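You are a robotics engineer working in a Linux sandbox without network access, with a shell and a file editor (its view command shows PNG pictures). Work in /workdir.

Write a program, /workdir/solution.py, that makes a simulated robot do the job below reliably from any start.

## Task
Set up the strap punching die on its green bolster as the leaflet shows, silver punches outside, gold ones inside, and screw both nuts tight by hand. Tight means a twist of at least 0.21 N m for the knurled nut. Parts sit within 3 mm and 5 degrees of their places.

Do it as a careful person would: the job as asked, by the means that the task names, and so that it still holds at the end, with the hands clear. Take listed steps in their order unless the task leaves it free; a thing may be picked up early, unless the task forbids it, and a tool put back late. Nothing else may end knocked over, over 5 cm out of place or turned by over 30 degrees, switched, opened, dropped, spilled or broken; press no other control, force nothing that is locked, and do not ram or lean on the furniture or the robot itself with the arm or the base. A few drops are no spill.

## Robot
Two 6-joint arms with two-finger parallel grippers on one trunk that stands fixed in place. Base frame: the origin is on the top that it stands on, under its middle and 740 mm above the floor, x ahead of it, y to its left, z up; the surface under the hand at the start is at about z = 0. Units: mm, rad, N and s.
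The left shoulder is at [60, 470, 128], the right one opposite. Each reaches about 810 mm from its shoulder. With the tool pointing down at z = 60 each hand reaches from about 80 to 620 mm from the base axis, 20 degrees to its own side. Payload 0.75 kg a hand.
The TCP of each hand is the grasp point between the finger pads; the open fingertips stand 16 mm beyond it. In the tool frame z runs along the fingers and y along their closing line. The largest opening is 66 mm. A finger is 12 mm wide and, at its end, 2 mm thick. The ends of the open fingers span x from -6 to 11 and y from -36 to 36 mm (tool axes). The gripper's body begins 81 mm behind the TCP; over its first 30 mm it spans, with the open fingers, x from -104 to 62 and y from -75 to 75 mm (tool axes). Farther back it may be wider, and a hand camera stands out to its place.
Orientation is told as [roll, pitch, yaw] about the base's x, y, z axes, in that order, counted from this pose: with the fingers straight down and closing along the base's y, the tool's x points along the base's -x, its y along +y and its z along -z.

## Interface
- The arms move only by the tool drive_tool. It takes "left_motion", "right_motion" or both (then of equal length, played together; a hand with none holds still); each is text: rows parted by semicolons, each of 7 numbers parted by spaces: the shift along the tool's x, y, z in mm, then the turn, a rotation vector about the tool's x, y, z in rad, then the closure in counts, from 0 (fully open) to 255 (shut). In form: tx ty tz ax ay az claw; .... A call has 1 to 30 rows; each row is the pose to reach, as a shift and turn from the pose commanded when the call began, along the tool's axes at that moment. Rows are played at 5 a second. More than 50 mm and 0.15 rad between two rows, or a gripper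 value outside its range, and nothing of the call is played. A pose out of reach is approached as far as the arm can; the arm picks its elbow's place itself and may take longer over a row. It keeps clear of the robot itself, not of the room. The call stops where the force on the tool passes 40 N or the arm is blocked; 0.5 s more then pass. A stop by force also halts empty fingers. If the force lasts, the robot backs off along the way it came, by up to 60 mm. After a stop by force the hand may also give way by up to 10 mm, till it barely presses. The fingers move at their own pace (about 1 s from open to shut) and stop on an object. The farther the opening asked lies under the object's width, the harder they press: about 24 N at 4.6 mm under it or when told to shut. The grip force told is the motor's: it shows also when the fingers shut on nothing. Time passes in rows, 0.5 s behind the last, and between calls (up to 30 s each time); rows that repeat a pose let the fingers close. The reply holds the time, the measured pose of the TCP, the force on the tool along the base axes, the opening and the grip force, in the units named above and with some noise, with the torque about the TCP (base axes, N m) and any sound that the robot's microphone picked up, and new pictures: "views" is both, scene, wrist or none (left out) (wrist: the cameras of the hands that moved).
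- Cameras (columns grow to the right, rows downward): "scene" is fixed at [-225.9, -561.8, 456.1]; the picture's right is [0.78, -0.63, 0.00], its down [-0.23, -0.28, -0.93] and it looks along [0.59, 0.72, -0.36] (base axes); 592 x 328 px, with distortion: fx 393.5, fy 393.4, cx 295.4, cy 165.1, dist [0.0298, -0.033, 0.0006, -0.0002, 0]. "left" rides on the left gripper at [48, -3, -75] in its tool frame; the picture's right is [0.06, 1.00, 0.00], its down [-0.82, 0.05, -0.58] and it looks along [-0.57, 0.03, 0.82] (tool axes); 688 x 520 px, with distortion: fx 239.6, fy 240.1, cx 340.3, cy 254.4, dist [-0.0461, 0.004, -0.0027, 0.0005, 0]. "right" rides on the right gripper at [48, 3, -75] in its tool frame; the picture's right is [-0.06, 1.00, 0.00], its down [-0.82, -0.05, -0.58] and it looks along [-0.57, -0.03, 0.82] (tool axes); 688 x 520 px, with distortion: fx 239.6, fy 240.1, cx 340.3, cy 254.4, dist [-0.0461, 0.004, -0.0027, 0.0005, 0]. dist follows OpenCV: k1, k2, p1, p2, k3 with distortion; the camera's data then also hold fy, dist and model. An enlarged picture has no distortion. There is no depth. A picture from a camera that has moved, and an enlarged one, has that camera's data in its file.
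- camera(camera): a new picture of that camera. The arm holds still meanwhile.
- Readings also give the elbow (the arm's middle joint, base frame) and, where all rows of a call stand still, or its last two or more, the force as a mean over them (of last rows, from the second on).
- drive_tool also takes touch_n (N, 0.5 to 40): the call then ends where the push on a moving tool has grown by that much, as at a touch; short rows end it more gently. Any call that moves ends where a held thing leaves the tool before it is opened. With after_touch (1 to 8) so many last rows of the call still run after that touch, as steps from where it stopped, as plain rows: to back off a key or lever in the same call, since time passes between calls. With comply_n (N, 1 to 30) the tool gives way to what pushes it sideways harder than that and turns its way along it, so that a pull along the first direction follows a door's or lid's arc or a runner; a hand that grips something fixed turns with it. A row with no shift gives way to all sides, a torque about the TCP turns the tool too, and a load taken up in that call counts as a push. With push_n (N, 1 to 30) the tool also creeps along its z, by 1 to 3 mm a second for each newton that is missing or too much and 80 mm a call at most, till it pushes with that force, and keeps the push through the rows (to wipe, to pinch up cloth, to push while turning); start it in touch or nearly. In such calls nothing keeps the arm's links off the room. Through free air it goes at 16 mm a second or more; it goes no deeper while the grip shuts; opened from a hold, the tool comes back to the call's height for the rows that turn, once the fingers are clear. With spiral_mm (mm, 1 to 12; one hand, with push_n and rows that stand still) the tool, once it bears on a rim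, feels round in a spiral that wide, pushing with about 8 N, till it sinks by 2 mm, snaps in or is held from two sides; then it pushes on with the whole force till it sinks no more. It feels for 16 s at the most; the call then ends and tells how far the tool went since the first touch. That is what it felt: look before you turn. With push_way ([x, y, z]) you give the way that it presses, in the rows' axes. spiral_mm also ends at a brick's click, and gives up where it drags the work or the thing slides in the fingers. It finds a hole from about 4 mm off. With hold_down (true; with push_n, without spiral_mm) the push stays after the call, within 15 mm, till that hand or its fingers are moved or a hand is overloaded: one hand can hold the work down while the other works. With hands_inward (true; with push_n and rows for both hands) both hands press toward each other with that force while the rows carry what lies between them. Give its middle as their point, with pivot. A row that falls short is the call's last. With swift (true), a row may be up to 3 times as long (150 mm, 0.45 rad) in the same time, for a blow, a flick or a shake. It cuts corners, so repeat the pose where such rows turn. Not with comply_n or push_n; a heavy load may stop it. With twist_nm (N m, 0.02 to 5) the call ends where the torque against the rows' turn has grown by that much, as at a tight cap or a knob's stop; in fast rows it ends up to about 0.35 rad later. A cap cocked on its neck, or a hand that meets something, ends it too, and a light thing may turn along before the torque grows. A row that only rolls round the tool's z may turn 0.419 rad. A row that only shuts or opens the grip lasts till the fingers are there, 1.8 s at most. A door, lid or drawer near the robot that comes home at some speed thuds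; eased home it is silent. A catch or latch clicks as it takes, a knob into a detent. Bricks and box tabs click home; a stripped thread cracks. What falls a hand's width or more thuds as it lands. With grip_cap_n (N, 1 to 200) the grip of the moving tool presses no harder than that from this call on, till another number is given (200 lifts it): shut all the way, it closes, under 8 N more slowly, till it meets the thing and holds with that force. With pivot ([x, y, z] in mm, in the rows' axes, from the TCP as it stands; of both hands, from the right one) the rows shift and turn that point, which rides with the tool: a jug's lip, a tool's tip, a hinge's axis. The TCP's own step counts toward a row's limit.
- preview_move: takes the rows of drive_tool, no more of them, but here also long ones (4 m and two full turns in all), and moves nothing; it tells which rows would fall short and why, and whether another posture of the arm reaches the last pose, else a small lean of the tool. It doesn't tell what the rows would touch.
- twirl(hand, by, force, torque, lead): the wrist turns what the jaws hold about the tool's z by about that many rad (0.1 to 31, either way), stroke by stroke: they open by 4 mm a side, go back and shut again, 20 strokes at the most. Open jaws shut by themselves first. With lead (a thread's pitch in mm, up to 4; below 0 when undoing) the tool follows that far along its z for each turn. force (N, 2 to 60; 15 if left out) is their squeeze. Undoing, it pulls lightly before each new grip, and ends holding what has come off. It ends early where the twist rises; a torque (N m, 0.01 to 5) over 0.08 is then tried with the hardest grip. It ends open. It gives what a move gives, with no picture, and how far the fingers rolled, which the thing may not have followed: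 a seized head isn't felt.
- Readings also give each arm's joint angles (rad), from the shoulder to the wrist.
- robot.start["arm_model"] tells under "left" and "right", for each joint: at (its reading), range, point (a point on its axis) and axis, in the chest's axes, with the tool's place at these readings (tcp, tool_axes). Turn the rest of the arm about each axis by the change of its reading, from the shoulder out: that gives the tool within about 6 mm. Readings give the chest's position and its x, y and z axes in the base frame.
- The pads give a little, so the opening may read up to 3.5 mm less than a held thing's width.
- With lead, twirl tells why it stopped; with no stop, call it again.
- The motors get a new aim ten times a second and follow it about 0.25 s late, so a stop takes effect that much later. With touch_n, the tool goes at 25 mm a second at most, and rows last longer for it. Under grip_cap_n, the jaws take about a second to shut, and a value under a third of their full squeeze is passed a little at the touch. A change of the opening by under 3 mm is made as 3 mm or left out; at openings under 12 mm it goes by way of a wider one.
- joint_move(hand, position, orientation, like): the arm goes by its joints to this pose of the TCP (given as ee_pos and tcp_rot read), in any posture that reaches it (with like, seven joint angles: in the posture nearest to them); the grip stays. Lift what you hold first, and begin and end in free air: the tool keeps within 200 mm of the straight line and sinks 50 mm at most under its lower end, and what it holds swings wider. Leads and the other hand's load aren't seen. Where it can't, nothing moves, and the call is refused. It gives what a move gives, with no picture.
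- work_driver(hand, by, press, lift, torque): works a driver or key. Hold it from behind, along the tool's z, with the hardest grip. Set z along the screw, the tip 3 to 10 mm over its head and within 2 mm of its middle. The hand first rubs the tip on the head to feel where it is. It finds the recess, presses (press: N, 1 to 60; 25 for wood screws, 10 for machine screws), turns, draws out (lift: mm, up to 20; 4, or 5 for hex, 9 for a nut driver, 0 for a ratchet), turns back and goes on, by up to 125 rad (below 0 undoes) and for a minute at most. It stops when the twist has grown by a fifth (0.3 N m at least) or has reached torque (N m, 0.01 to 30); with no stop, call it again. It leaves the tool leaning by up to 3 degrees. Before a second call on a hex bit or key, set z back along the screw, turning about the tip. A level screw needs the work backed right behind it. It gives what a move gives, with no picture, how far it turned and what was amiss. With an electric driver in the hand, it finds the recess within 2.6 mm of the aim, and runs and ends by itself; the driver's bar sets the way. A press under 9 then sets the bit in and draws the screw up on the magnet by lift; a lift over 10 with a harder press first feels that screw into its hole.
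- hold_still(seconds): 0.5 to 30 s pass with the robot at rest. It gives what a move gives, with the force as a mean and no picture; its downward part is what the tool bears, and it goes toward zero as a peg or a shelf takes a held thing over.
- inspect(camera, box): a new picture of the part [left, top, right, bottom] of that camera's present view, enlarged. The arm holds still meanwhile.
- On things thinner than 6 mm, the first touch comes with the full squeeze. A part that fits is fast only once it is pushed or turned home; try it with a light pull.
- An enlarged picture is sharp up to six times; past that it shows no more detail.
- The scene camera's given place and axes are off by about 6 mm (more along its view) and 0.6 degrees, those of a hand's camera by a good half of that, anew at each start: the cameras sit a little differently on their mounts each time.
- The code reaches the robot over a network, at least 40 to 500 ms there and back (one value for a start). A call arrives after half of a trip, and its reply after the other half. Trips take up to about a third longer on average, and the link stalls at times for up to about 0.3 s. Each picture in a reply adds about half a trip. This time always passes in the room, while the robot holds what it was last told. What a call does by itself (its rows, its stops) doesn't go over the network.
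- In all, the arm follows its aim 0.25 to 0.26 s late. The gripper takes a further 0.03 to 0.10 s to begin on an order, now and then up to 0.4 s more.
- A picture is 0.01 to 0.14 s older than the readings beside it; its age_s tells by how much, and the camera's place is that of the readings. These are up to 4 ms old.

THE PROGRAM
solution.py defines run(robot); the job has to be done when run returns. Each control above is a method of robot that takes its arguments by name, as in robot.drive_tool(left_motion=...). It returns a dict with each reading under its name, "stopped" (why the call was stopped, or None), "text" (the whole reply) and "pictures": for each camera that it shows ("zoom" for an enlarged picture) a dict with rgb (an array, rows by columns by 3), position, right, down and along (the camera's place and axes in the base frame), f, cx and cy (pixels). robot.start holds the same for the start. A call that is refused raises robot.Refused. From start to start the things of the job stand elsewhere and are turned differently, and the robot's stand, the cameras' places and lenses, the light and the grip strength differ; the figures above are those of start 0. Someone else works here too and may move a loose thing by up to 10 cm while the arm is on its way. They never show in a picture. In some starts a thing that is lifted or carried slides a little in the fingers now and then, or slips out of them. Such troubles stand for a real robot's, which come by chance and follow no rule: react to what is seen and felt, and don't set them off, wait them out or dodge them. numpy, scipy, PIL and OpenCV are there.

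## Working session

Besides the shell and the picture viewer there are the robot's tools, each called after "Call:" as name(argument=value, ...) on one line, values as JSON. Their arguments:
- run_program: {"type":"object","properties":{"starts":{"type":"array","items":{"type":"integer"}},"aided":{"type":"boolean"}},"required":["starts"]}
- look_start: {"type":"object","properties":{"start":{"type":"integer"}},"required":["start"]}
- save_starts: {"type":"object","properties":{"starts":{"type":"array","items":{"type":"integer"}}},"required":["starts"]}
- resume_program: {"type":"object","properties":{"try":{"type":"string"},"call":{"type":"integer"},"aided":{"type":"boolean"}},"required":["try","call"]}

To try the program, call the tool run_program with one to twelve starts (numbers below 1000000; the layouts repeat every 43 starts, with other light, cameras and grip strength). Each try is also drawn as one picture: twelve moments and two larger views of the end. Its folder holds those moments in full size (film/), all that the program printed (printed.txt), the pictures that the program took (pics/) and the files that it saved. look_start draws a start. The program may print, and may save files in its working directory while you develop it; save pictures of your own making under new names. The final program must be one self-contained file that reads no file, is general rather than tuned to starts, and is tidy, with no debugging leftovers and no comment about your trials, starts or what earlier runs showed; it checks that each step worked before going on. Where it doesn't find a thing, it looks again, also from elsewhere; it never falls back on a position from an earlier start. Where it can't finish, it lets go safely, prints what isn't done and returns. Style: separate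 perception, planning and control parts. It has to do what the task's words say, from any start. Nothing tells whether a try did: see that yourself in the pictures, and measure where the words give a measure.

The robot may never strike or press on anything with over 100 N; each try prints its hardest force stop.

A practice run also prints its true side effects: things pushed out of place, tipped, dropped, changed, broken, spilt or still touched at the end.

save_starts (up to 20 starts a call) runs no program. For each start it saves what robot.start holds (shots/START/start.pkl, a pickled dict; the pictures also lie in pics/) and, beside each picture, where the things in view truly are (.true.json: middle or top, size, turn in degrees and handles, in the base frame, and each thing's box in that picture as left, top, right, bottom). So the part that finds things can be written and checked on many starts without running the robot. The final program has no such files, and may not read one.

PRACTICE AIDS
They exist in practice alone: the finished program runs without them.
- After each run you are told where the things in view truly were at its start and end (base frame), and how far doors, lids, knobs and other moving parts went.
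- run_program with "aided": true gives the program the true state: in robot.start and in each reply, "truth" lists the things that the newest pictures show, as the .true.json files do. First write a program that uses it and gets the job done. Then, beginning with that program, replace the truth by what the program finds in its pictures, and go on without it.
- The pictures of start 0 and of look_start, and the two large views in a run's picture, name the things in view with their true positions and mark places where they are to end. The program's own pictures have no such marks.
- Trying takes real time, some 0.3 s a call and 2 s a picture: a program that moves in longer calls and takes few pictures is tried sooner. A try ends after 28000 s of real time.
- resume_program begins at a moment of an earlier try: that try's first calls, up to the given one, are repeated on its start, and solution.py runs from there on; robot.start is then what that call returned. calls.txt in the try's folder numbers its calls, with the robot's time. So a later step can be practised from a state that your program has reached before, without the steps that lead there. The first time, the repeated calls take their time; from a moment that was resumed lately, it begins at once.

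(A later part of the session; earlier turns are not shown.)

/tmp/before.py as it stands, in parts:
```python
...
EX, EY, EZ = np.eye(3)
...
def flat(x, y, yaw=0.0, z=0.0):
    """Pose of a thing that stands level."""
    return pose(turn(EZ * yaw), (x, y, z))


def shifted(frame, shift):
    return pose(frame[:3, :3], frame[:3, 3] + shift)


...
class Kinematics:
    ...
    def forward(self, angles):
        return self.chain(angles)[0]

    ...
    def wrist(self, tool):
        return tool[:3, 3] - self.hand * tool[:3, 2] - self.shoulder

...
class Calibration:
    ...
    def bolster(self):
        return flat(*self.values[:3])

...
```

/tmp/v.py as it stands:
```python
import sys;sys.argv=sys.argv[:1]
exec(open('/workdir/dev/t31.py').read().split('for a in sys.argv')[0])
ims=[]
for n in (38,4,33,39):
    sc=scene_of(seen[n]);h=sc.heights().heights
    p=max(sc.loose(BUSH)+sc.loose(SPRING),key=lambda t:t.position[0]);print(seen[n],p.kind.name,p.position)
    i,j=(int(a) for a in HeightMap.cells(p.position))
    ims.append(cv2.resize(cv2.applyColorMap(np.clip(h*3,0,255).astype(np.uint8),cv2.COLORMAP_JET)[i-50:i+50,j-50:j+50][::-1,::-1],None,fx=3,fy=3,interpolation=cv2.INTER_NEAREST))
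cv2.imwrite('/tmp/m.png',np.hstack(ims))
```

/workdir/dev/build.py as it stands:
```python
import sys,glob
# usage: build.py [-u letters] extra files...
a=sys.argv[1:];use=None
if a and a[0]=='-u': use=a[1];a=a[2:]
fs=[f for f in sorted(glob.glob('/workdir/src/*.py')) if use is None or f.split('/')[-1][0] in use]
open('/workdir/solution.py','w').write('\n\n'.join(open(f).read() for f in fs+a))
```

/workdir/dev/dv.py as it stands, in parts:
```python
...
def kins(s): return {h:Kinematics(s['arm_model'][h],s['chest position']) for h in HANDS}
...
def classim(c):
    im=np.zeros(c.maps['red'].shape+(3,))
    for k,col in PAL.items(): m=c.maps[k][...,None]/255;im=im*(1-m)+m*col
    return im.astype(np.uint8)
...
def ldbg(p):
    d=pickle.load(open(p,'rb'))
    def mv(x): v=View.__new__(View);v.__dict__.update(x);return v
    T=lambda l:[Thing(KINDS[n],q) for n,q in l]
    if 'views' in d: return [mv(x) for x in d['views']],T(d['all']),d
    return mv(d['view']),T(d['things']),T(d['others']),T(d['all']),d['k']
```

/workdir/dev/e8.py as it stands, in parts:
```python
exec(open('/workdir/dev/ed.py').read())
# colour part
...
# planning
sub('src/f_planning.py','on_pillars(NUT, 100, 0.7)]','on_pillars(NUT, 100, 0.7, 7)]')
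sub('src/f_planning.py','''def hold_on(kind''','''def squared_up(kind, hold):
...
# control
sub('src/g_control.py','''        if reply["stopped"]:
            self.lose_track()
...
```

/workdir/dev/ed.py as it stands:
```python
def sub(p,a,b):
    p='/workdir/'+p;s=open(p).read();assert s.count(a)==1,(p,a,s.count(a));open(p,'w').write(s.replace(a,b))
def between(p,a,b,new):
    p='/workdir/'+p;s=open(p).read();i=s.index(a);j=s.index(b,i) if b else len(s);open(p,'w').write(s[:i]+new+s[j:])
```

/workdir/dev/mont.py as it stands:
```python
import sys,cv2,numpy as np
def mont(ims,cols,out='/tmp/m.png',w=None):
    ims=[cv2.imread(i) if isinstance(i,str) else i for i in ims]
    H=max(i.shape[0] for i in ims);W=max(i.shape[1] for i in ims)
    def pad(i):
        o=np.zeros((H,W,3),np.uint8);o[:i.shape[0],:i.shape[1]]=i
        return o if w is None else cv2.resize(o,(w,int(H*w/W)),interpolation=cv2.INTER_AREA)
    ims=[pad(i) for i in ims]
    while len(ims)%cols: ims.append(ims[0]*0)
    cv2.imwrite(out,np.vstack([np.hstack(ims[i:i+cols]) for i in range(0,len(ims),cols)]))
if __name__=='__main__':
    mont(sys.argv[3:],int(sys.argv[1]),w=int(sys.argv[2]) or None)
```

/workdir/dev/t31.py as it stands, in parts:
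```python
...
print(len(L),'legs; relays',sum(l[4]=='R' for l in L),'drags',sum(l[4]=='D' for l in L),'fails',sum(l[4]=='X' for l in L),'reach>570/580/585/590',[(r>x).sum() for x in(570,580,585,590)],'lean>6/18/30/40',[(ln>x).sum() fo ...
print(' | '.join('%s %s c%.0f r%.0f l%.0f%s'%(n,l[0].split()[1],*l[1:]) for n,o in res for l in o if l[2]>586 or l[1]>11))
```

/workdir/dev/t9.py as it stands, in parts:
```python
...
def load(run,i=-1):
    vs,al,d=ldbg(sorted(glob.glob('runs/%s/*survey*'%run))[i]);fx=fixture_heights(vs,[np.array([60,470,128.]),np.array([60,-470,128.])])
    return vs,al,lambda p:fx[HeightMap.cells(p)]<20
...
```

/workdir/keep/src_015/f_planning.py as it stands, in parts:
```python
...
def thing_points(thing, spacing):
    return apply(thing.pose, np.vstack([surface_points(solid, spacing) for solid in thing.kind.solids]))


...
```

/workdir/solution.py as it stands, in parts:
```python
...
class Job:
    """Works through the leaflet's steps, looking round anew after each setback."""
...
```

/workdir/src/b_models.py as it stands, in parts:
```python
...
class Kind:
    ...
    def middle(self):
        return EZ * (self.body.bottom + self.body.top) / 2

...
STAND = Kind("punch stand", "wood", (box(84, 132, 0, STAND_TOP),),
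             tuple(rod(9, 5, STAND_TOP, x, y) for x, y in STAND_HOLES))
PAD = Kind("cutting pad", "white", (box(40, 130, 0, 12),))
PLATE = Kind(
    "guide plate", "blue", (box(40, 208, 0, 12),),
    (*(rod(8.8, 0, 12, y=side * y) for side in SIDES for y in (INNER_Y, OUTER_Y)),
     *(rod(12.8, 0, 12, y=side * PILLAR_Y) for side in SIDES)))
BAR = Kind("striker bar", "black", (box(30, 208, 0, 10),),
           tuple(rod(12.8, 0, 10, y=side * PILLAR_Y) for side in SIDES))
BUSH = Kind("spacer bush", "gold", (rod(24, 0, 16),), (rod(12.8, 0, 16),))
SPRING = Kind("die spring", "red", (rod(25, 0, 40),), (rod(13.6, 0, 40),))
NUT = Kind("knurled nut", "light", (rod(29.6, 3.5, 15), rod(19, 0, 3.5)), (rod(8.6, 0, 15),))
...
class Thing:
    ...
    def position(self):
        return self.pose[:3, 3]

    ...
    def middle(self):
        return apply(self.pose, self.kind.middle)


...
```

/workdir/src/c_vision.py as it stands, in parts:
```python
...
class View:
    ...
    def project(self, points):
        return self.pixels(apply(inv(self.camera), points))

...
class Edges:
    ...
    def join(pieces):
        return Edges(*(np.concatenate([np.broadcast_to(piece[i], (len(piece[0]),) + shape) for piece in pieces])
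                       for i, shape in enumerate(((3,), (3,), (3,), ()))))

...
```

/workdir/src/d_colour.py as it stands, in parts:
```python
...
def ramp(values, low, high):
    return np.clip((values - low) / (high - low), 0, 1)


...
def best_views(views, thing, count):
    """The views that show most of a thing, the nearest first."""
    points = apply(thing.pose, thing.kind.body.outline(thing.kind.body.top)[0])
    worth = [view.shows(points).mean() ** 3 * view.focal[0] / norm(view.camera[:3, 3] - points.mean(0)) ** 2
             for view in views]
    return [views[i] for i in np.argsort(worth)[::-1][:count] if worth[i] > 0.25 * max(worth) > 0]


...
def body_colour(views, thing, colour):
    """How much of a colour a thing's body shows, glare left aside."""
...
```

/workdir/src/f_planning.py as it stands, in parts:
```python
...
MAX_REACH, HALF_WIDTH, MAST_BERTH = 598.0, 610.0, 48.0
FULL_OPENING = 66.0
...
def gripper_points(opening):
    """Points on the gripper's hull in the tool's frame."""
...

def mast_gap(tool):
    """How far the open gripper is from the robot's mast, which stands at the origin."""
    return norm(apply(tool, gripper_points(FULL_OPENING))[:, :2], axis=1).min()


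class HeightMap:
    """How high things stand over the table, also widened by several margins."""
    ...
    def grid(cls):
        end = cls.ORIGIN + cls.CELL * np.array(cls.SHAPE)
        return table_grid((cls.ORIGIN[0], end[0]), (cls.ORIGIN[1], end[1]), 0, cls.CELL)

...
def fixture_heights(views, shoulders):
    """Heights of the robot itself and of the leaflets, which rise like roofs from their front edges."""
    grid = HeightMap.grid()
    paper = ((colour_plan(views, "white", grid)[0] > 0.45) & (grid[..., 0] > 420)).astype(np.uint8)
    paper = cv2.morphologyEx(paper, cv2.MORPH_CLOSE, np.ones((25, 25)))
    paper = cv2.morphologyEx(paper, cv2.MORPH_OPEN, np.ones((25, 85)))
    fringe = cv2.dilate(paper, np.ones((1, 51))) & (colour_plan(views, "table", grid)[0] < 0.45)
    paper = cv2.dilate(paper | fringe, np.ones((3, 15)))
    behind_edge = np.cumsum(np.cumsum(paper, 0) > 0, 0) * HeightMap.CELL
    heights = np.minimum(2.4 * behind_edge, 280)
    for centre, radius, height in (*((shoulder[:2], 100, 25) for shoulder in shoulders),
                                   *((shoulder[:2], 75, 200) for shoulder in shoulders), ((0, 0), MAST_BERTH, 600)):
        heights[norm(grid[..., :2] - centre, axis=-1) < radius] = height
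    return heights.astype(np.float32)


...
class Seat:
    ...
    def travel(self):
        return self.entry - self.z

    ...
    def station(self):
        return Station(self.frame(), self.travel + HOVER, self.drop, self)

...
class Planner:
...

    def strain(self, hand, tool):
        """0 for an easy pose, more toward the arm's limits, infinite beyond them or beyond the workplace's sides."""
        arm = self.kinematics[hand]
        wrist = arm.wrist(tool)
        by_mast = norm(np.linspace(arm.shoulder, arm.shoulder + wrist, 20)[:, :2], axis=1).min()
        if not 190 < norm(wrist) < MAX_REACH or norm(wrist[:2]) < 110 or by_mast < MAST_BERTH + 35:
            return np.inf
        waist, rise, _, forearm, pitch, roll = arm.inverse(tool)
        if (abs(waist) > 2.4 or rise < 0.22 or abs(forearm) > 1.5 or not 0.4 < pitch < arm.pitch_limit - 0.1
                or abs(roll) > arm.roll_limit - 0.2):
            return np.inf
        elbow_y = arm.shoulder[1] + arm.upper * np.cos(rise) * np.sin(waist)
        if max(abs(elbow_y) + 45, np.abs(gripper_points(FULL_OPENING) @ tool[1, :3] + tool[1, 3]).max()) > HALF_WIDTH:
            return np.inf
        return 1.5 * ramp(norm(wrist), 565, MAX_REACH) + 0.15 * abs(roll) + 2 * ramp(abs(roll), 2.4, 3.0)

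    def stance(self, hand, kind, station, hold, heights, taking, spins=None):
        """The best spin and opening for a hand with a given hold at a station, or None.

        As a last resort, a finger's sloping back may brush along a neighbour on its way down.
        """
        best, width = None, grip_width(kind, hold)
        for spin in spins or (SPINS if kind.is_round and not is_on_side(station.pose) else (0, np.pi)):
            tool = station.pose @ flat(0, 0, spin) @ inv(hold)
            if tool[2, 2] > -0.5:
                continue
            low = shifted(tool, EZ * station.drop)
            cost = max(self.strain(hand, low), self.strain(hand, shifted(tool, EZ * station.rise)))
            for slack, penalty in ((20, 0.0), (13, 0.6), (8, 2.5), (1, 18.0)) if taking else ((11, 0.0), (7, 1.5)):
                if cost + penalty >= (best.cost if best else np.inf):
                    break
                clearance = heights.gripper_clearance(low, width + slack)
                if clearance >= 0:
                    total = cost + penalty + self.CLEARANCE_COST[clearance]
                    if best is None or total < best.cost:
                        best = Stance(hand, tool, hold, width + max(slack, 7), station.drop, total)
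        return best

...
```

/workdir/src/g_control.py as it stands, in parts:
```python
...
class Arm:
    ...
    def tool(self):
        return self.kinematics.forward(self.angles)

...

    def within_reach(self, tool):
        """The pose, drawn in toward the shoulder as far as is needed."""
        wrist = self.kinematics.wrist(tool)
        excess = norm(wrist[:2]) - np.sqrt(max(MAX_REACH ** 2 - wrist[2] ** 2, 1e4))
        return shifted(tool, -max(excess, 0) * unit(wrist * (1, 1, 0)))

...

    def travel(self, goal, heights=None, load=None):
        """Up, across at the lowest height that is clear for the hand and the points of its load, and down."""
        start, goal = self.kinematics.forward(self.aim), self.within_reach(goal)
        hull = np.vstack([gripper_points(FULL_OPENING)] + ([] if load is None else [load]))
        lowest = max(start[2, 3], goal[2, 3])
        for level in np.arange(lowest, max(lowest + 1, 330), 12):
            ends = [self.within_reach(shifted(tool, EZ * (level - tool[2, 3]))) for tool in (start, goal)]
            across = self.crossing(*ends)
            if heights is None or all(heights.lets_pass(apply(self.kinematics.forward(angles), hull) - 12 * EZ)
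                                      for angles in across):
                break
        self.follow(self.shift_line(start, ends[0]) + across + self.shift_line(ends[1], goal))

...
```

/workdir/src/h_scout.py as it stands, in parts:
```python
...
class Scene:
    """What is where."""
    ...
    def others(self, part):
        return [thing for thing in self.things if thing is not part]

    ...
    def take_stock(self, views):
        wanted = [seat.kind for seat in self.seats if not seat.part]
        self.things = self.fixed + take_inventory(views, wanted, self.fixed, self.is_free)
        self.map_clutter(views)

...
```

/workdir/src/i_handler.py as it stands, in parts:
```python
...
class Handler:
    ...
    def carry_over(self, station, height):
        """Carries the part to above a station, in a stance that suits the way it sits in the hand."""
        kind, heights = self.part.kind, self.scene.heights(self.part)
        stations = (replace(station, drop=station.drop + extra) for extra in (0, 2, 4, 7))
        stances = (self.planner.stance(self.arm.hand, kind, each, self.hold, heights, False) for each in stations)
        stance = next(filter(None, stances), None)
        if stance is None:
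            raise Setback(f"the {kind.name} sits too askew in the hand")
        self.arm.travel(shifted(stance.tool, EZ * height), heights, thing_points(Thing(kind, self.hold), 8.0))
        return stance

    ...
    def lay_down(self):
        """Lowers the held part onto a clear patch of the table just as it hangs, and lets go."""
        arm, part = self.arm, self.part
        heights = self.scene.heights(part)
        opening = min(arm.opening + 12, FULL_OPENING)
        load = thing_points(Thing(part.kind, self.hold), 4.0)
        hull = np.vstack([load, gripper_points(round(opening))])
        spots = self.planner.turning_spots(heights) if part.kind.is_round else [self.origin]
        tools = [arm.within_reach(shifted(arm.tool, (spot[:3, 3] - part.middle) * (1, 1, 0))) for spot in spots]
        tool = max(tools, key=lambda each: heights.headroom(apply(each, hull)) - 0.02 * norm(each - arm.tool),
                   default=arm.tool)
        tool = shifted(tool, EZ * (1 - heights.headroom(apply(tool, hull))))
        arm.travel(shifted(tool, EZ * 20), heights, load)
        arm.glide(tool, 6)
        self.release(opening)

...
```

```bash
cd /workdir && cat > /tmp/e3.py <<'E'
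exec(open('/workdir/dev/ed.py').read())
sub('src/f_planning.py','''    paper = cv2.dilate(paper | fringe, np.ones((3, 15)))
''','''    paper = cv2.dilate(cv2.morphologyEx(paper | fringe, cv2.MORPH_OPEN, np.ones((25, 25))), np.ones((3, 9)))
''')
sub('src/f_planning.py','''def mast_gap(tool):''','''def easy_reach(kind):
    """How far an arm stretches with a part before the friction in its loaded joints may pass for a contact."""
    return {BAR: 572.0, PLATE: 586.0}.get(kind, MAX_REACH)


def mast_gap(tool):''')
sub('src/f_planning.py','''    def strain(self, hand, tool):''','''    def strain(self, hand, tool, reach=MAX_REACH):''')
sub('src/f_planning.py','''        return 1.5 * ramp(norm(wrist), 565, MAX_REACH) + 0.15 * abs(roll) + 2 * ramp(abs(roll), 2.4, 3.0)''',
'''        stretch = 1.5 * ramp(norm(wrist), 565, MAX_REACH) + max(norm(wrist) - reach, 0)
        return stretch + 0.15 * abs(roll) + 2 * ramp(abs(roll), 2.4, 3.0)''')
sub('src/f_planning.py','''            cost = max(self.strain(hand, low), self.strain(hand, shifted(tool, EZ * station.rise)))''',
'''            cost = max(self.strain(hand, each, easy_reach(kind)) for each in (low, shifted(tool, EZ * station.rise)))''')
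sub('src/g_control.py','''    def within_reach(self, tool):''','''    def within_reach(self, tool, reach=MAX_REACH):''')
sub('src/g_control.py','''np.sqrt(max(MAX_REACH ** 2 - wrist[2] ** 2, 1e4))''','''np.sqrt(max(reach ** 2 - wrist[2] ** 2, 1e4))''')
sub('src/g_control.py','''    def travel(self, goal, heights=None, load=None):
        """Up, across at the lowest height that is clear for the hand and the points of its load, and down."""
        start, goal = self.kinematics.forward(self.aim), self.within_reach(goal)
        hull = np.vstack([gripper_points(FULL_OPENING)] + ([] if load is None else [load]))
''','''    def travel(self, goal, heights=None, load=None):
        """Up, across at the lowest height that is clear for the hand and the thing in it, and down."""
        def lifted(tool, level):
            reach = np.clip(norm(self.kinematics.wrist(tool)), easy_reach(load and load.kind), MAX_REACH)
            return self.within_reach(shifted(tool, EZ * (level - tool[2, 3])), reach)

        start, goal = self.kinematics.forward(self.aim), self.within_reach(goal)
        hull = np.vstack([gripper_points(FULL_OPENING)] + ([thing_points(load, 8.0)] if load else []))
''')
sub('src/g_control.py','''            ends = [self.within_reach(shifted(tool, EZ * (level - tool[2, 3]))) for tool in (start, goal)]
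''','''            ends = lifted(start, level), lifted(goal, level)
''')
sub('src/i_handler.py','heights, thing_points(Thing(kind, self.hold), 8.0))','heights, Thing(kind, self.hold))')
sub('src/i_handler.py','''        load = thing_points(Thing(part.kind, self.hold), 4.0)
        hull = np.vstack([load, gripper_points(round(opening))])''','''        load = Thing(part.kind, self.hold)
        hull = np.vstack([thing_points(load, 4.0), gripper_points(round(opening))])''')
E
python3 /tmp/e3.py && rm -f runs/*/scene_cache.pkl && sed -i "s/if l\[2\]>586 or l\[1\]>11/if l[2]>easy_reach(KINDS[l[0]])+.5 or l[1]>7.5 or l[4]=='R'/" dev/t31.py && time python3 dev/t31.py && rm -f /tmp/m.png && python3 /tmp/v.py; grep -n "travel(" src/*.py
```

```text
601 legs; relays 7 drags 9 fails 0 reach>570/580/585/590 [np.int64(162), np.int64(89), np.int64(54), np.int64(32)] lean>6/18/30/40 [np.int64(190), np.int64(69), np.int64(15), np.int64(1)]
1 plate c34 r584 l0D | 18 bar c20 r549 l6D | 4 bar c4 r573 l12 | 48 plate c40 r472 l0D | 0 peg c8 r558 l46 | 3 pad c8 r579 l0 | 3 bush c4 r530 l0R | 3 plate c9 r510 l0D | 6 pad c4 r531 l0R | 8 pad c5 r425 l0R | 8 plate c4 r530 l0R | 9 plate c5 r544 l0R | 9 spring c4 r535 l0R | 16 spring c4 r535 l0R | 19 plate c10 r557 l0D | 24 pad c42 r436 l6D | 24 bush c8 r598 l12 | 24 bar c9 r570 l6D | 26 plate c8 r521 l0 | 38 bar c5 r574 l12 | 28 bush c8 r565 l24 | 34 plate c2 r587 l0 | 36 plate c4 r587 l0 | 54 bar c9 r555 l6D
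runs/019_start38 spacer bush [543.09 250.92   0.  ]
runs/015_start4 die spring [515.25 315.5    0.  ]
runs/022_start33 spacer bush [502.08 237.28   0.  ]
runs/019_start39 spacer bush [546.25 281.12   0.  ]
src/f_planning.py:154:    def travel(self):
src/g_control.py:166:    def travel(self, goal, heights=None, load=None):
src/g_control.py:238:        arm.travel(pose(tool_rotation(0), (260, 440 * SIDES[HANDS.index(arm.hand)], 260)), self.scene.heights())
src/g_control.py:250:        arm.travel(tool, self.scene.heights())
src/i_handler.py:99:        self.arm.travel(shifted(stance.tool, EZ * height), heights, Thing(kind, self.hold))
src/i_handler.py:327:        arm.travel(shifted(tool, EZ * 20), heights, load)
real	2m54.170s
user	5m22.621s
sys	0m12.310s
```

View /tmp/m.png

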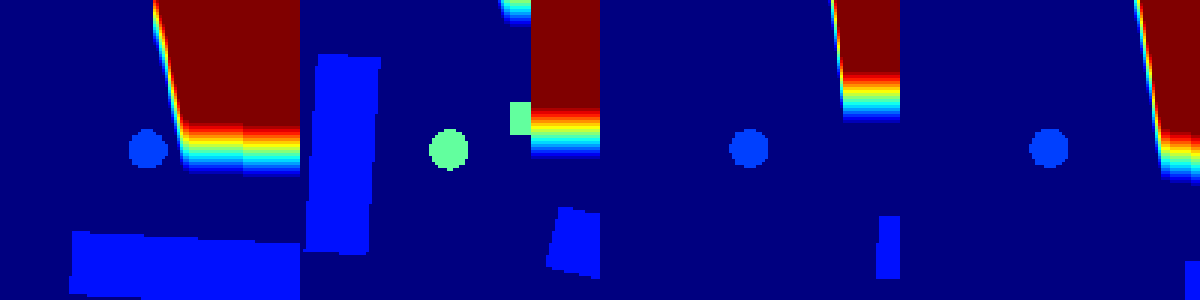

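```bash
cd /workdir && cat > dev/survey_only.py <<'E'
Job.assemble=lambda s:None
E
python3 dev/build.py dev/harness.py dev/survey_only.py && python3 -c "import solution" && tail -2 solution.py
```

```text
Job.assemble=lambda s:None
```

Call:
run_program(starts=[84,80], aided=true)

```text
start 84: the program ran to its end; ended at 113 s after 58 calls; force stops 0; side effects: none; picture: runs/031_start84/film.png
truly, at the start (base frame, mm): cutting pad middle [157.0, 27.0, 6.0], turned -176.0 degrees; guide plate middle [434.0, 151.0, 6.0], turned -89.0 degrees; striker bar middle [479.0, -113.0, 5.0], turned -90.0 degrees; wide hole punch middle [390.0, -181.0, 34.0], turned -70.0 degrees; fine hole punch middle [405.0, -223.0, 34.0], turned -70.0 degrees; fine hole punch middle [343.0, -198.0, 34.0], turned -70.0 degrees; wide hole punch middle [374.0, -281.0, 34.0], turned -70.0 degrees; gauge peg middle [358.0, -240.0, 45.0], turned -70.0 degrees; spacer bush middle [161.0, 204.0, 8.0], turned 65.0 degrees; die spring middle [307.0, 231.0, 20.0], turned 144.0 degrees; gauge peg middle [421.0, -264.0, 45.0], turned -70.0 degrees; spacer bush middle [233.0, 354.0, 8.0], turned -35.0 degrees; die spring middle [345.0, 142.0, 20.0], turned -151.0 degrees; knurled nut middle [239.0, -105.0, 8.0], turned 171.0 degrees; knurled nut middle [159.0, -286.0, 8.0], turned -57.0 degrees; punch stand middle [382.0, -231.0, 22.0], turned -70.0 degrees
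truly, at the end (base frame, mm): cutting pad middle [157.0, 27.0, 6.0], turned -176.0 degrees; guide plate middle [434.0, 151.0, 6.0], turned -89.0 degrees; striker bar middle [479.0, -113.0, 5.0], turned -90.0 degrees; wide hole punch middle [390.0, -181.0, 34.0], turned -70.0 degrees; fine hole punch middle [405.0, -223.0, 34.0], turned -70.0 degrees; fine hole punch middle [343.0, -198.0, 34.0], turned -70.0 degrees; wide hole punch middle [374.0, -281.0, 34.0], turned -70.0 degrees; gauge peg middle [358.0, -240.0, 45.0], turned -70.0 degrees; spacer bush middle [161.0, 204.0, 8.0], turned 65.0 degrees; die spring middle [307.0, 231.0, 20.0], turned 144.0 degrees; gauge peg middle [421.0, -264.0, 45.0], turned -70.0 degrees; spacer bush middle [233.0, 354.0, 8.0], turned -35.0 degrees; die spring middle [345.0, 142.0, 20.0], turned -151.0 degrees; knurled nut middle [239.0, -105.0, 8.0], turned 171.0 degrees; knurled nut middle [159.0, -286.0, 8.0], turned -57.0 degrees; slotted loop middle [260.0, -420.0, 24.0], turned -1.0 degrees
The die is set up and both nuts are tight.
real 175 s, cpu 42 s, 316 MB

start 80: the program ran to its end; ended at 101 s after 57 calls; force stops 0; side effects: none; picture: runs/031_start80/film.png
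truly, at the start (base frame, mm): cutting pad middle [191.0, 305.0, 6.0], turned -64.0 degrees; guide plate middle [429.0, 239.0, 6.0], turned 114.0 degrees; striker bar middle [188.0, -122.0, 5.0], turned 24.0 degrees; wide hole punch middle [422.0, 46.0, 34.0], turned -79.0 degrees; fine hole punch middle [431.0, 3.0, 34.0], turned -79.0 degrees; fine hole punch middle [373.0, 36.0, 34.0], turned -79.0 degrees; wide hole punch middle [391.0, -50.0, 34.0], turned -79.0 degrees; gauge peg middle [382.0, -7.0, 45.0], turned -79.0 degrees; spacer bush middle [294.0, 541.0, 8.0], turned -124.0 degrees; die spring middle [273.0, 388.0, 20.0], turned 118.0 degrees; gauge peg middle [440.0, -41.0, 45.0], turned -79.0 degrees; spacer bush middle [251.0, 163.0, 8.0], turned -77.0 degrees; die spring middle [355.0, 432.0, 20.0], turned 141.0 degrees; knurled nut middle [70.0, 138.0, 8.0], turned 11.0 degrees; knurled nut middle [129.0, -1.0, 8.0], turned -78.0 degrees; slotted loop middle [260.0, -340.0, 24.0], turned 0.0 degrees
truly, at the end (base frame, mm): cutting pad middle [191.0, 305.0, 6.0], turned -64.0 degrees; guide plate middle [429.0, 239.0, 6.0], turned 114.0 degrees; striker bar middle [188.0, -122.0, 5.0], turned 24.0 degrees; wide hole punch middle [422.0, 46.0, 34.0], turned -79.0 degrees; fine hole punch middle [431.0, 3.0, 34.0], turned -79.0 degrees; fine hole punch middle [373.0, 36.0, 34.0], turned -79.0 degrees; wide hole punch middle [391.0, -50.0, 34.0], turned -79.0 degrees; gauge peg middle [382.0, -7.0, 45.0], turned -79.0 degrees; spacer bush middle [294.0, 541.0, 8.0], turned -124.0 degrees; die spring middle [273.0, 388.0, 20.0], turned 118.0 degrees; gauge peg middle [440.0, -41.0, 45.0], turned -79.0 degrees; spacer bush middle [251.0, 163.0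, 8.0], turned -77.0 degrees; die spring middle [355.0, 432.0, 20.0], turned 141.0 degrees; knurled nut middle [70.0, 138.0, 8.0], turned 11.0 degrees; knurled nut middle [129.0, -1.0, 8.0], turned -78.0 degrees; slotted loop middle [260.0, -340.0, 24.0], turned 0.0 degrees
The die is set up and both nuts are tight.
real 162 s, cpu 43 s, 318 MB
```

```bash
cd /workdir && grep "found" runs/031_start84/trace.txt | cut -c1-170; sed -n 1,78p src/d_colour.py; cat > /tmp/v2.py <<'E'
exec(open('/workdir/dev/dv.py').read())
vs,al,_=ldbg(glob.glob('runs/031_start84/dbg_*_survey.pkl')[0]);ims=[]
print([(v.hand,v.tint) for v in (vs[0],vs[6])])
for p in((161,204),(233,354)):
    t=Thing(BUSH,flat(*p));v=best_views(vs,t,1)[0];u=v.project(t.middle[None])[0]
    c=lambda a:cv2.resize(cv2.getRectSubPix(np.ascontiguousarray(a).astype(np.uint8),(110,110),(float(u[0]),float(u[1]))),(300,300))
    ims+=[c(v.rgb[...,::-1]),c(classim(v.colours))];print(p,body_colour([v],t,'gold'),body_colour([v],t,'wood'))
cv2.imwrite('/tmp/m.png',np.hstack(ims))
E
rm -f /tmp/m.png; python3 /tmp/v2.py
```

```text
1 c58 t113 found kind=punch stand scores=[(0.96, 377, -231), (0.47, 267, -486), (0.36, 351, -624)]
8 c58 t113 found kind=guide plate scores=[(0.9, 430, 148), (0.24, 172, 26), (0.21, 430, 25)]
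9 c58 t113 found kind=cutting pad scores=[(0.77, 153, 24), (0.6, 489, -560), (0.59, 549, -122)]
10 c58 t113 found kind=striker bar scores=[(0.82, 474, -114), (0.3, 474, -236), (0.26, 476, 9)]
11 c58 t113 found kind=die spring scores=[(0.79, 342, 140), (0.79, 304, 229), (0.45, 323, -536), (0.42, 235, -417)]
12 c58 t113 found kind=spacer bush scores=[(0.58, 230, 353), (0.31, 532, 222), (0.3, 152, -285), (0.25, 532, 195)]
13 c58 t113 found kind=knurled nut scores=[(0.95, 153, -286), (0.79, 235, -106), (0.39, 226, -569), (0.36, 272, -567)]
# ======================================================================================
# Perception: colours, and finding things on the table
# ======================================================================================

TABLE_X, TABLE_Y = (-20.0, 600.0), (-620.0, 620.0)


def table_grid(x_range, y_range, z, cell):
    xs, ys = np.arange(*x_range, cell), np.arange(*y_range, cell)
    return np.stack(np.meshgrid(xs, ys, [z], indexing="ij"), -1)[:, :, 0]


def table_tint(views):
    """The table's colour as one camera renders it, scaled to a mean of 1."""
    grid = table_grid((60, 480), (-560, 560), 0, 8)
    colours = np.vstack([sample(view.rgb, view.project(grid))[view.shows(grid)] for view in views]) + 1.0
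    tints = colours / colours.mean(1, keepdims=True)
    tint = np.median(tints, 0)
    for width in (0.1, 0.05):
        tint = np.median(tints[norm(tints - tint, axis=1) < width], 0)
    return tint


def ramp(values, low, high):
    return np.clip((values - low) / (high - low), 0, 1)


class Colours:
    """For each colour name, how much each pixel of a view has it, from 0 to 1."""

    def __init__(self, view, tint):
        image = cv2.GaussianBlur(view.rgb.astype(np.float32), (0, 0), 0.7) / tint.astype(np.float32)
        hue, _, value = cv2.split(cv2.cvtColor(image, cv2.COLOR_RGB2HSV))
        vivid = (value - image.min(-1)) / (value + 12)
        light = np.log(image.mean(-1) + 4)
        glare = ramp(view.rgb.max(-1).astype(np.float32), 240, 250) * ramp(vivid, 0.4, 0.3)
        plain = np.maximum(ramp(vivid, 0.2, 0.12), glare)
        lighter = light - self.table_light(view, light, vivid < 0.08)
        sparkle = cv2.GaussianBlur(np.abs(light - cv2.GaussianBlur(light, (0, 0), 3)), (0, 0), 2)

        def hues(low, high):
            return ramp(np.abs(wrap(hue - (low + high) / 2, 360)), (high - low) / 2 + 3, (high - low) / 2 - 3)

        maps = {
            "green": hues(130, 185) * ramp(vivid, 0.1, 0.18),
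            "blue": hues(195, 245) * ramp(vivid, 0.2, 0.35),
            "red": hues(-20, 14) * ramp(vivid, 0.25, 0.4),
            "wood": hues(17, 40) * ramp(vivid, 0.2, 0.3),
            "gold": np.maximum(hues(33, 66) * ramp(vivid, 0.25, 0.4), 0.6 * glare),
            "white": plain * ramp(lighter, 0.08, 0.22),
            "black": ramp(vivid, 0.3, 0.2) * ramp(lighter, -0.2, -0.45),
            "light": ramp(lighter, -1.4, 0.3),
            "steel": plain * ramp(sparkle, 0.025, 0.1),
            "plain": plain,
            "glare": glare,
            "table": ramp(vivid, 0.16, 0.1) * ramp(lighter, -0.6, -0.4) * ramp(lighter, 0.25, 0.15),
        }
        self.maps = {name: np.rint(255 * shares).astype(np.uint8) for name, shares in maps.items()}

    def share(self, colour, pixels):
        return sample(self.maps[colour], pixels) / 255

    @staticmethod
    def table_light(view, light, grey):
        """The bare table's brightness across the picture, bridged over whatever lies on it."""
        small, grey = light[::6, ::6], grey[::6, ::6]
        grid = table_grid((0, 500), (-620, 620), 0, 5)
        columns, rows = np.rint(view.project(grid)[view.shows(grid)] / 6).astype(int).T
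        on_table = np.zeros(small.shape, np.uint8)
        on_table[np.minimum(rows, len(small) - 1), np.minimum(columns, small.shape[1] - 1)] = 1
        usable = (cv2.morphologyEx(on_table, cv2.MORPH_CLOSE, np.ones((5, 5))) > 0) & grey & (small > 4)
        level = np.full_like(small, np.median(small[usable]) if usable.any() else 5)
        for width, blur in ((0.25, 16), (0.18, 10), (0.14, 8)):
            weights = (usable & (np.abs(small - level) < width)).astype(np.float32)
            level = ((cv2.GaussianBlur(small * weights, (0, 0), blur) + 1e-3 * level)
                     / (cv2.GaussianBlur(weights, (0, 0), blur) + 1e-3))
        return cv2.resize(level, light.shape[::-1])

[('left', array([1.34, 0.96, 0.7 ])), ('right', array([1.02, 1.04, 0.94]))]
(161, 204) 0.6492922928561148 0.08810098496225574
(233, 354) 0.8142334901026073 0.20968327462481445
```

View /tmp/m.png

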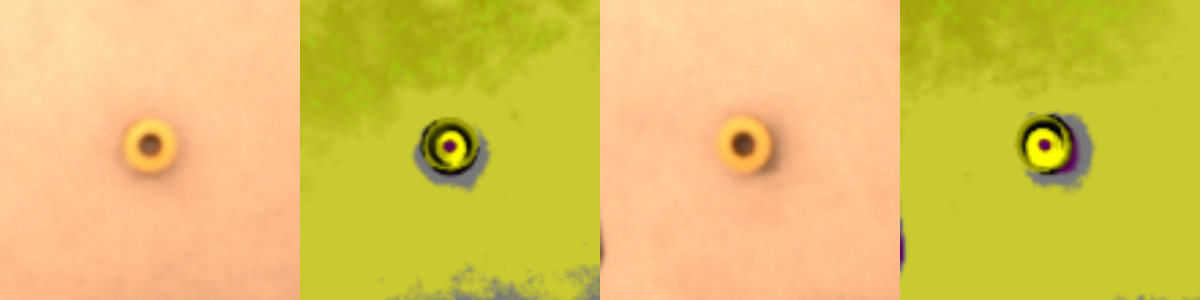

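```bash
cd /workdir && cat > dev/t32.py <<'E'
exec(open('/workdir/dev/dv.py').read())
import multiprocessing as mp,os
s=pickle.load(open(glob.glob('shots/*/start.pkl')[0],'rb'));K=kins(s)
LOG=[]
def trace(tag,**k): LOG.append((tag,k))
def one(f):
    LOG.clear();vs,al,_=ldbg(f);n=f.split('start')[1].split('/')[0]
    if n=='84': al.append(Thing(BUSH,flat(158,203)))
    sc=Scene();sc.bolster.pose=al[0].pose;sc.fixtures=fixture_heights(vs,[k.shoulder for k in K.values()]);sc.take_stock(vs);T,F=[],[]
    for tag,k in LOG:
        if tag=='found':
            true=[t for t in al if t.kind.name==k['kind']]
            for t in true: T.append((k['kind'],max([a for a,*p in k['scores'] if norm(t.position[:2]-p)<10]+[0]),n))
            F.append((k['kind'],max([a for a,*p in k['scores'] if all(norm(t.position[:2]-p)>=10 for t in true)]+[0]),n))
    pins=lambda l:sorted((t.kind.name,round(t.position[0]/12),round(t.position[1]/12)) for t in l if t.kind.has_shank)
    bad=[t.kind.name for t in al if t.kind.has_shank and not any(o.kind is t.kind and norm(o.position-t.position)<6 for o in sc.things)]
    g=HeightMap.grid();inner=(g[...,0]>60)&(g[...,0]<480)&(g[...,1]>-150)&(g[...,1]<450)
    return T,F,(n,bad) if bad else None,(n,int(((sc.background>0)&(sc.fixtures==0)&inner).sum()))
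seen={}
for f in sorted(glob.glob('runs/0[1-9]*/dbg_014_survey.pkl')): seen[f.split('start')[1].split('/')[0]]=f
with mp.Pool(2) as p: res=p.map(one,seen.values(),1)
for kind in (STAND,PLATE,PAD,BAR,SPRING,BUSH,NUT):
    t=sorted((a,n) for r in res for k,a,n in r[0] if k==kind.name);f=sorted(((a,n) for r in res for k,a,n in r[1] if k==kind.name),reverse=True)
    print('%-14s true med %.2f low'%(kind.name,t[len(t)//2][0]),' '.join('%.2f@%s'%x for x in t[:4]),'| false',' '.join('%.2f@%s'%x for x in f[:4]))
print('pins',[r[2] for r in res if r[2]]);print('clutter',sorted((r[3] for r in res),key=lambda x:-x[1])[:8])
E
time python3 dev/t32.py
```

```text
punch stand    true med 0.93 low 0.82@58 0.87@3 0.87@5 0.90@19 | false 0.58@2 0.56@34 0.55@21 0.54@8
guide plate    true med 0.96 low 0.81@29 0.84@19 0.87@26 0.87@3 | false 0.31@34 0.29@20 0.26@24 0.26@21
cutting pad    true med 0.89 low 0.56@24 0.77@84 0.80@5 0.81@28 | false 0.69@22 0.65@32 0.65@30 0.65@21
striker bar    true med 0.85 low 0.71@3 0.72@28 0.76@19 0.77@29 | false 0.39@4 0.38@55 0.36@54 0.36@5
die spring     true med 0.93 low 0.75@28 0.77@28 0.79@84 0.79@84 | false 0.54@5 0.53@31 0.51@57 0.49@34
spacer bush    true med 0.93 low 0.00@84 0.54@34 0.58@84 0.65@3 | false 0.37@54 0.34@57 0.34@56 0.33@31
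knurled nut    true med 0.94 low 0.00@39 0.63@3 0.72@28 0.75@3 | false 1.02@39 0.51@80 0.50@0 0.43@27
pins []
clutter [('84', 1756), ('8', 115), ('26', 84), ('54', 81), ('38', 11), ('1', 0), ('18', 0), ('4', 0)]
real	8m18.540s
user	16m14.424s
sys	0m4.173s
```

```bash
cd /workdir && cp -r src keep/src_031 && cat > /tmp/e4.py <<'E'
exec(open('/workdir/dev/ed.py').read())
sub('src/d_colour.py','''        image = cv2.GaussianBlur(view.rgb.astype(np.float32), (0, 0), 0.7) / tint.astype(np.float32)
''','''        image = self.balanced(cv2.GaussianBlur(view.rgb.astype(np.float32), (0, 0), 0.7), tint.astype(np.float32))
''')
sub('src/d_colour.py','''ramp(vivid, 0.25, 0.4), 0.6 * glare),''','''ramp(vivid, 0.25, 0.4), 0.6 * glare * (1 - table)),''')
sub('src/d_colour.py','''            "table": ramp(vivid, 0.16, 0.1) * ramp(lighter, -0.6, -0.4) * ramp(lighter, 0.25, 0.15),
''','''            "table": table,
''')
sub('src/d_colour.py','''        sparkle = cv2''','''        table = ramp(vivid, 0.16, 0.1) * ramp(lighter, -0.6, -0.4) * ramp(lighter, 0.25, 0.15)
        sparkle = cv2''')
sub('src/d_colour.py','''    @staticmethod
    def table_light''','''    @staticmethod
    def balanced(image, tint):
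        """The picture without its cast; an overexposed channel counts as no darker than the others."""
        plain = image / tint
        return plain + ramp(image, 240, 250) * (plain.max(-1, keepdims=True) - plain)

    @staticmethod
    def table_light''')
E
python3 /tmp/e4.py; time python3 dev/t32.py
```

```text
punch stand    true med 0.93 low 0.82@58 0.87@3 0.87@5 0.90@19 | false 0.58@2 0.56@34 0.55@21 0.54@8
guide plate    true med 0.96 low 0.81@29 0.84@19 0.87@26 0.87@3 | false 0.31@34 0.29@20 0.26@24 0.26@21
cutting pad    true med 0.89 low 0.56@24 0.80@5 0.81@28 0.81@32 | false 0.69@22 0.65@32 0.65@30 0.65@21
striker bar    true med 0.85 low 0.71@3 0.72@28 0.76@19 0.77@29 | false 0.39@4 0.38@55 0.36@54 0.36@5
die spring     true med 0.93 low 0.75@28 0.77@28 0.79@84 0.79@84 | false 0.54@5 0.53@31 0.51@57 0.49@34
spacer bush    true med 0.93 low 0.54@34 0.62@3 0.77@84 0.83@54 | false 0.39@54 0.34@57 0.33@56 0.32@31
knurled nut    true med 0.94 low 0.00@39 0.63@3 0.72@28 0.75@3 | false 1.02@39 0.51@80 0.50@0 0.43@27
pins []
clutter [('8', 115), ('26', 84), ('54', 81), ('38', 11), ('1', 0), ('18', 0), ('4', 0), ('5', 0)]
real	8m43.353s
user	16m58.795s
sys	0m4.613s
```

```bash
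cd /workdir && cp -r src keep/src_032 && python3 dev/build.py dev/harness.py && python3 -c "import solution" && tail -3 solution.py
```

```text
    import resource;print('real %.0f s, cpu %.0f s, %d MB'%(time.time()-t0,time.process_time(),resource.getrusage(0).ru_maxrss/1024))
RESUME=None
Job.MOST_SETBACKS=5
```

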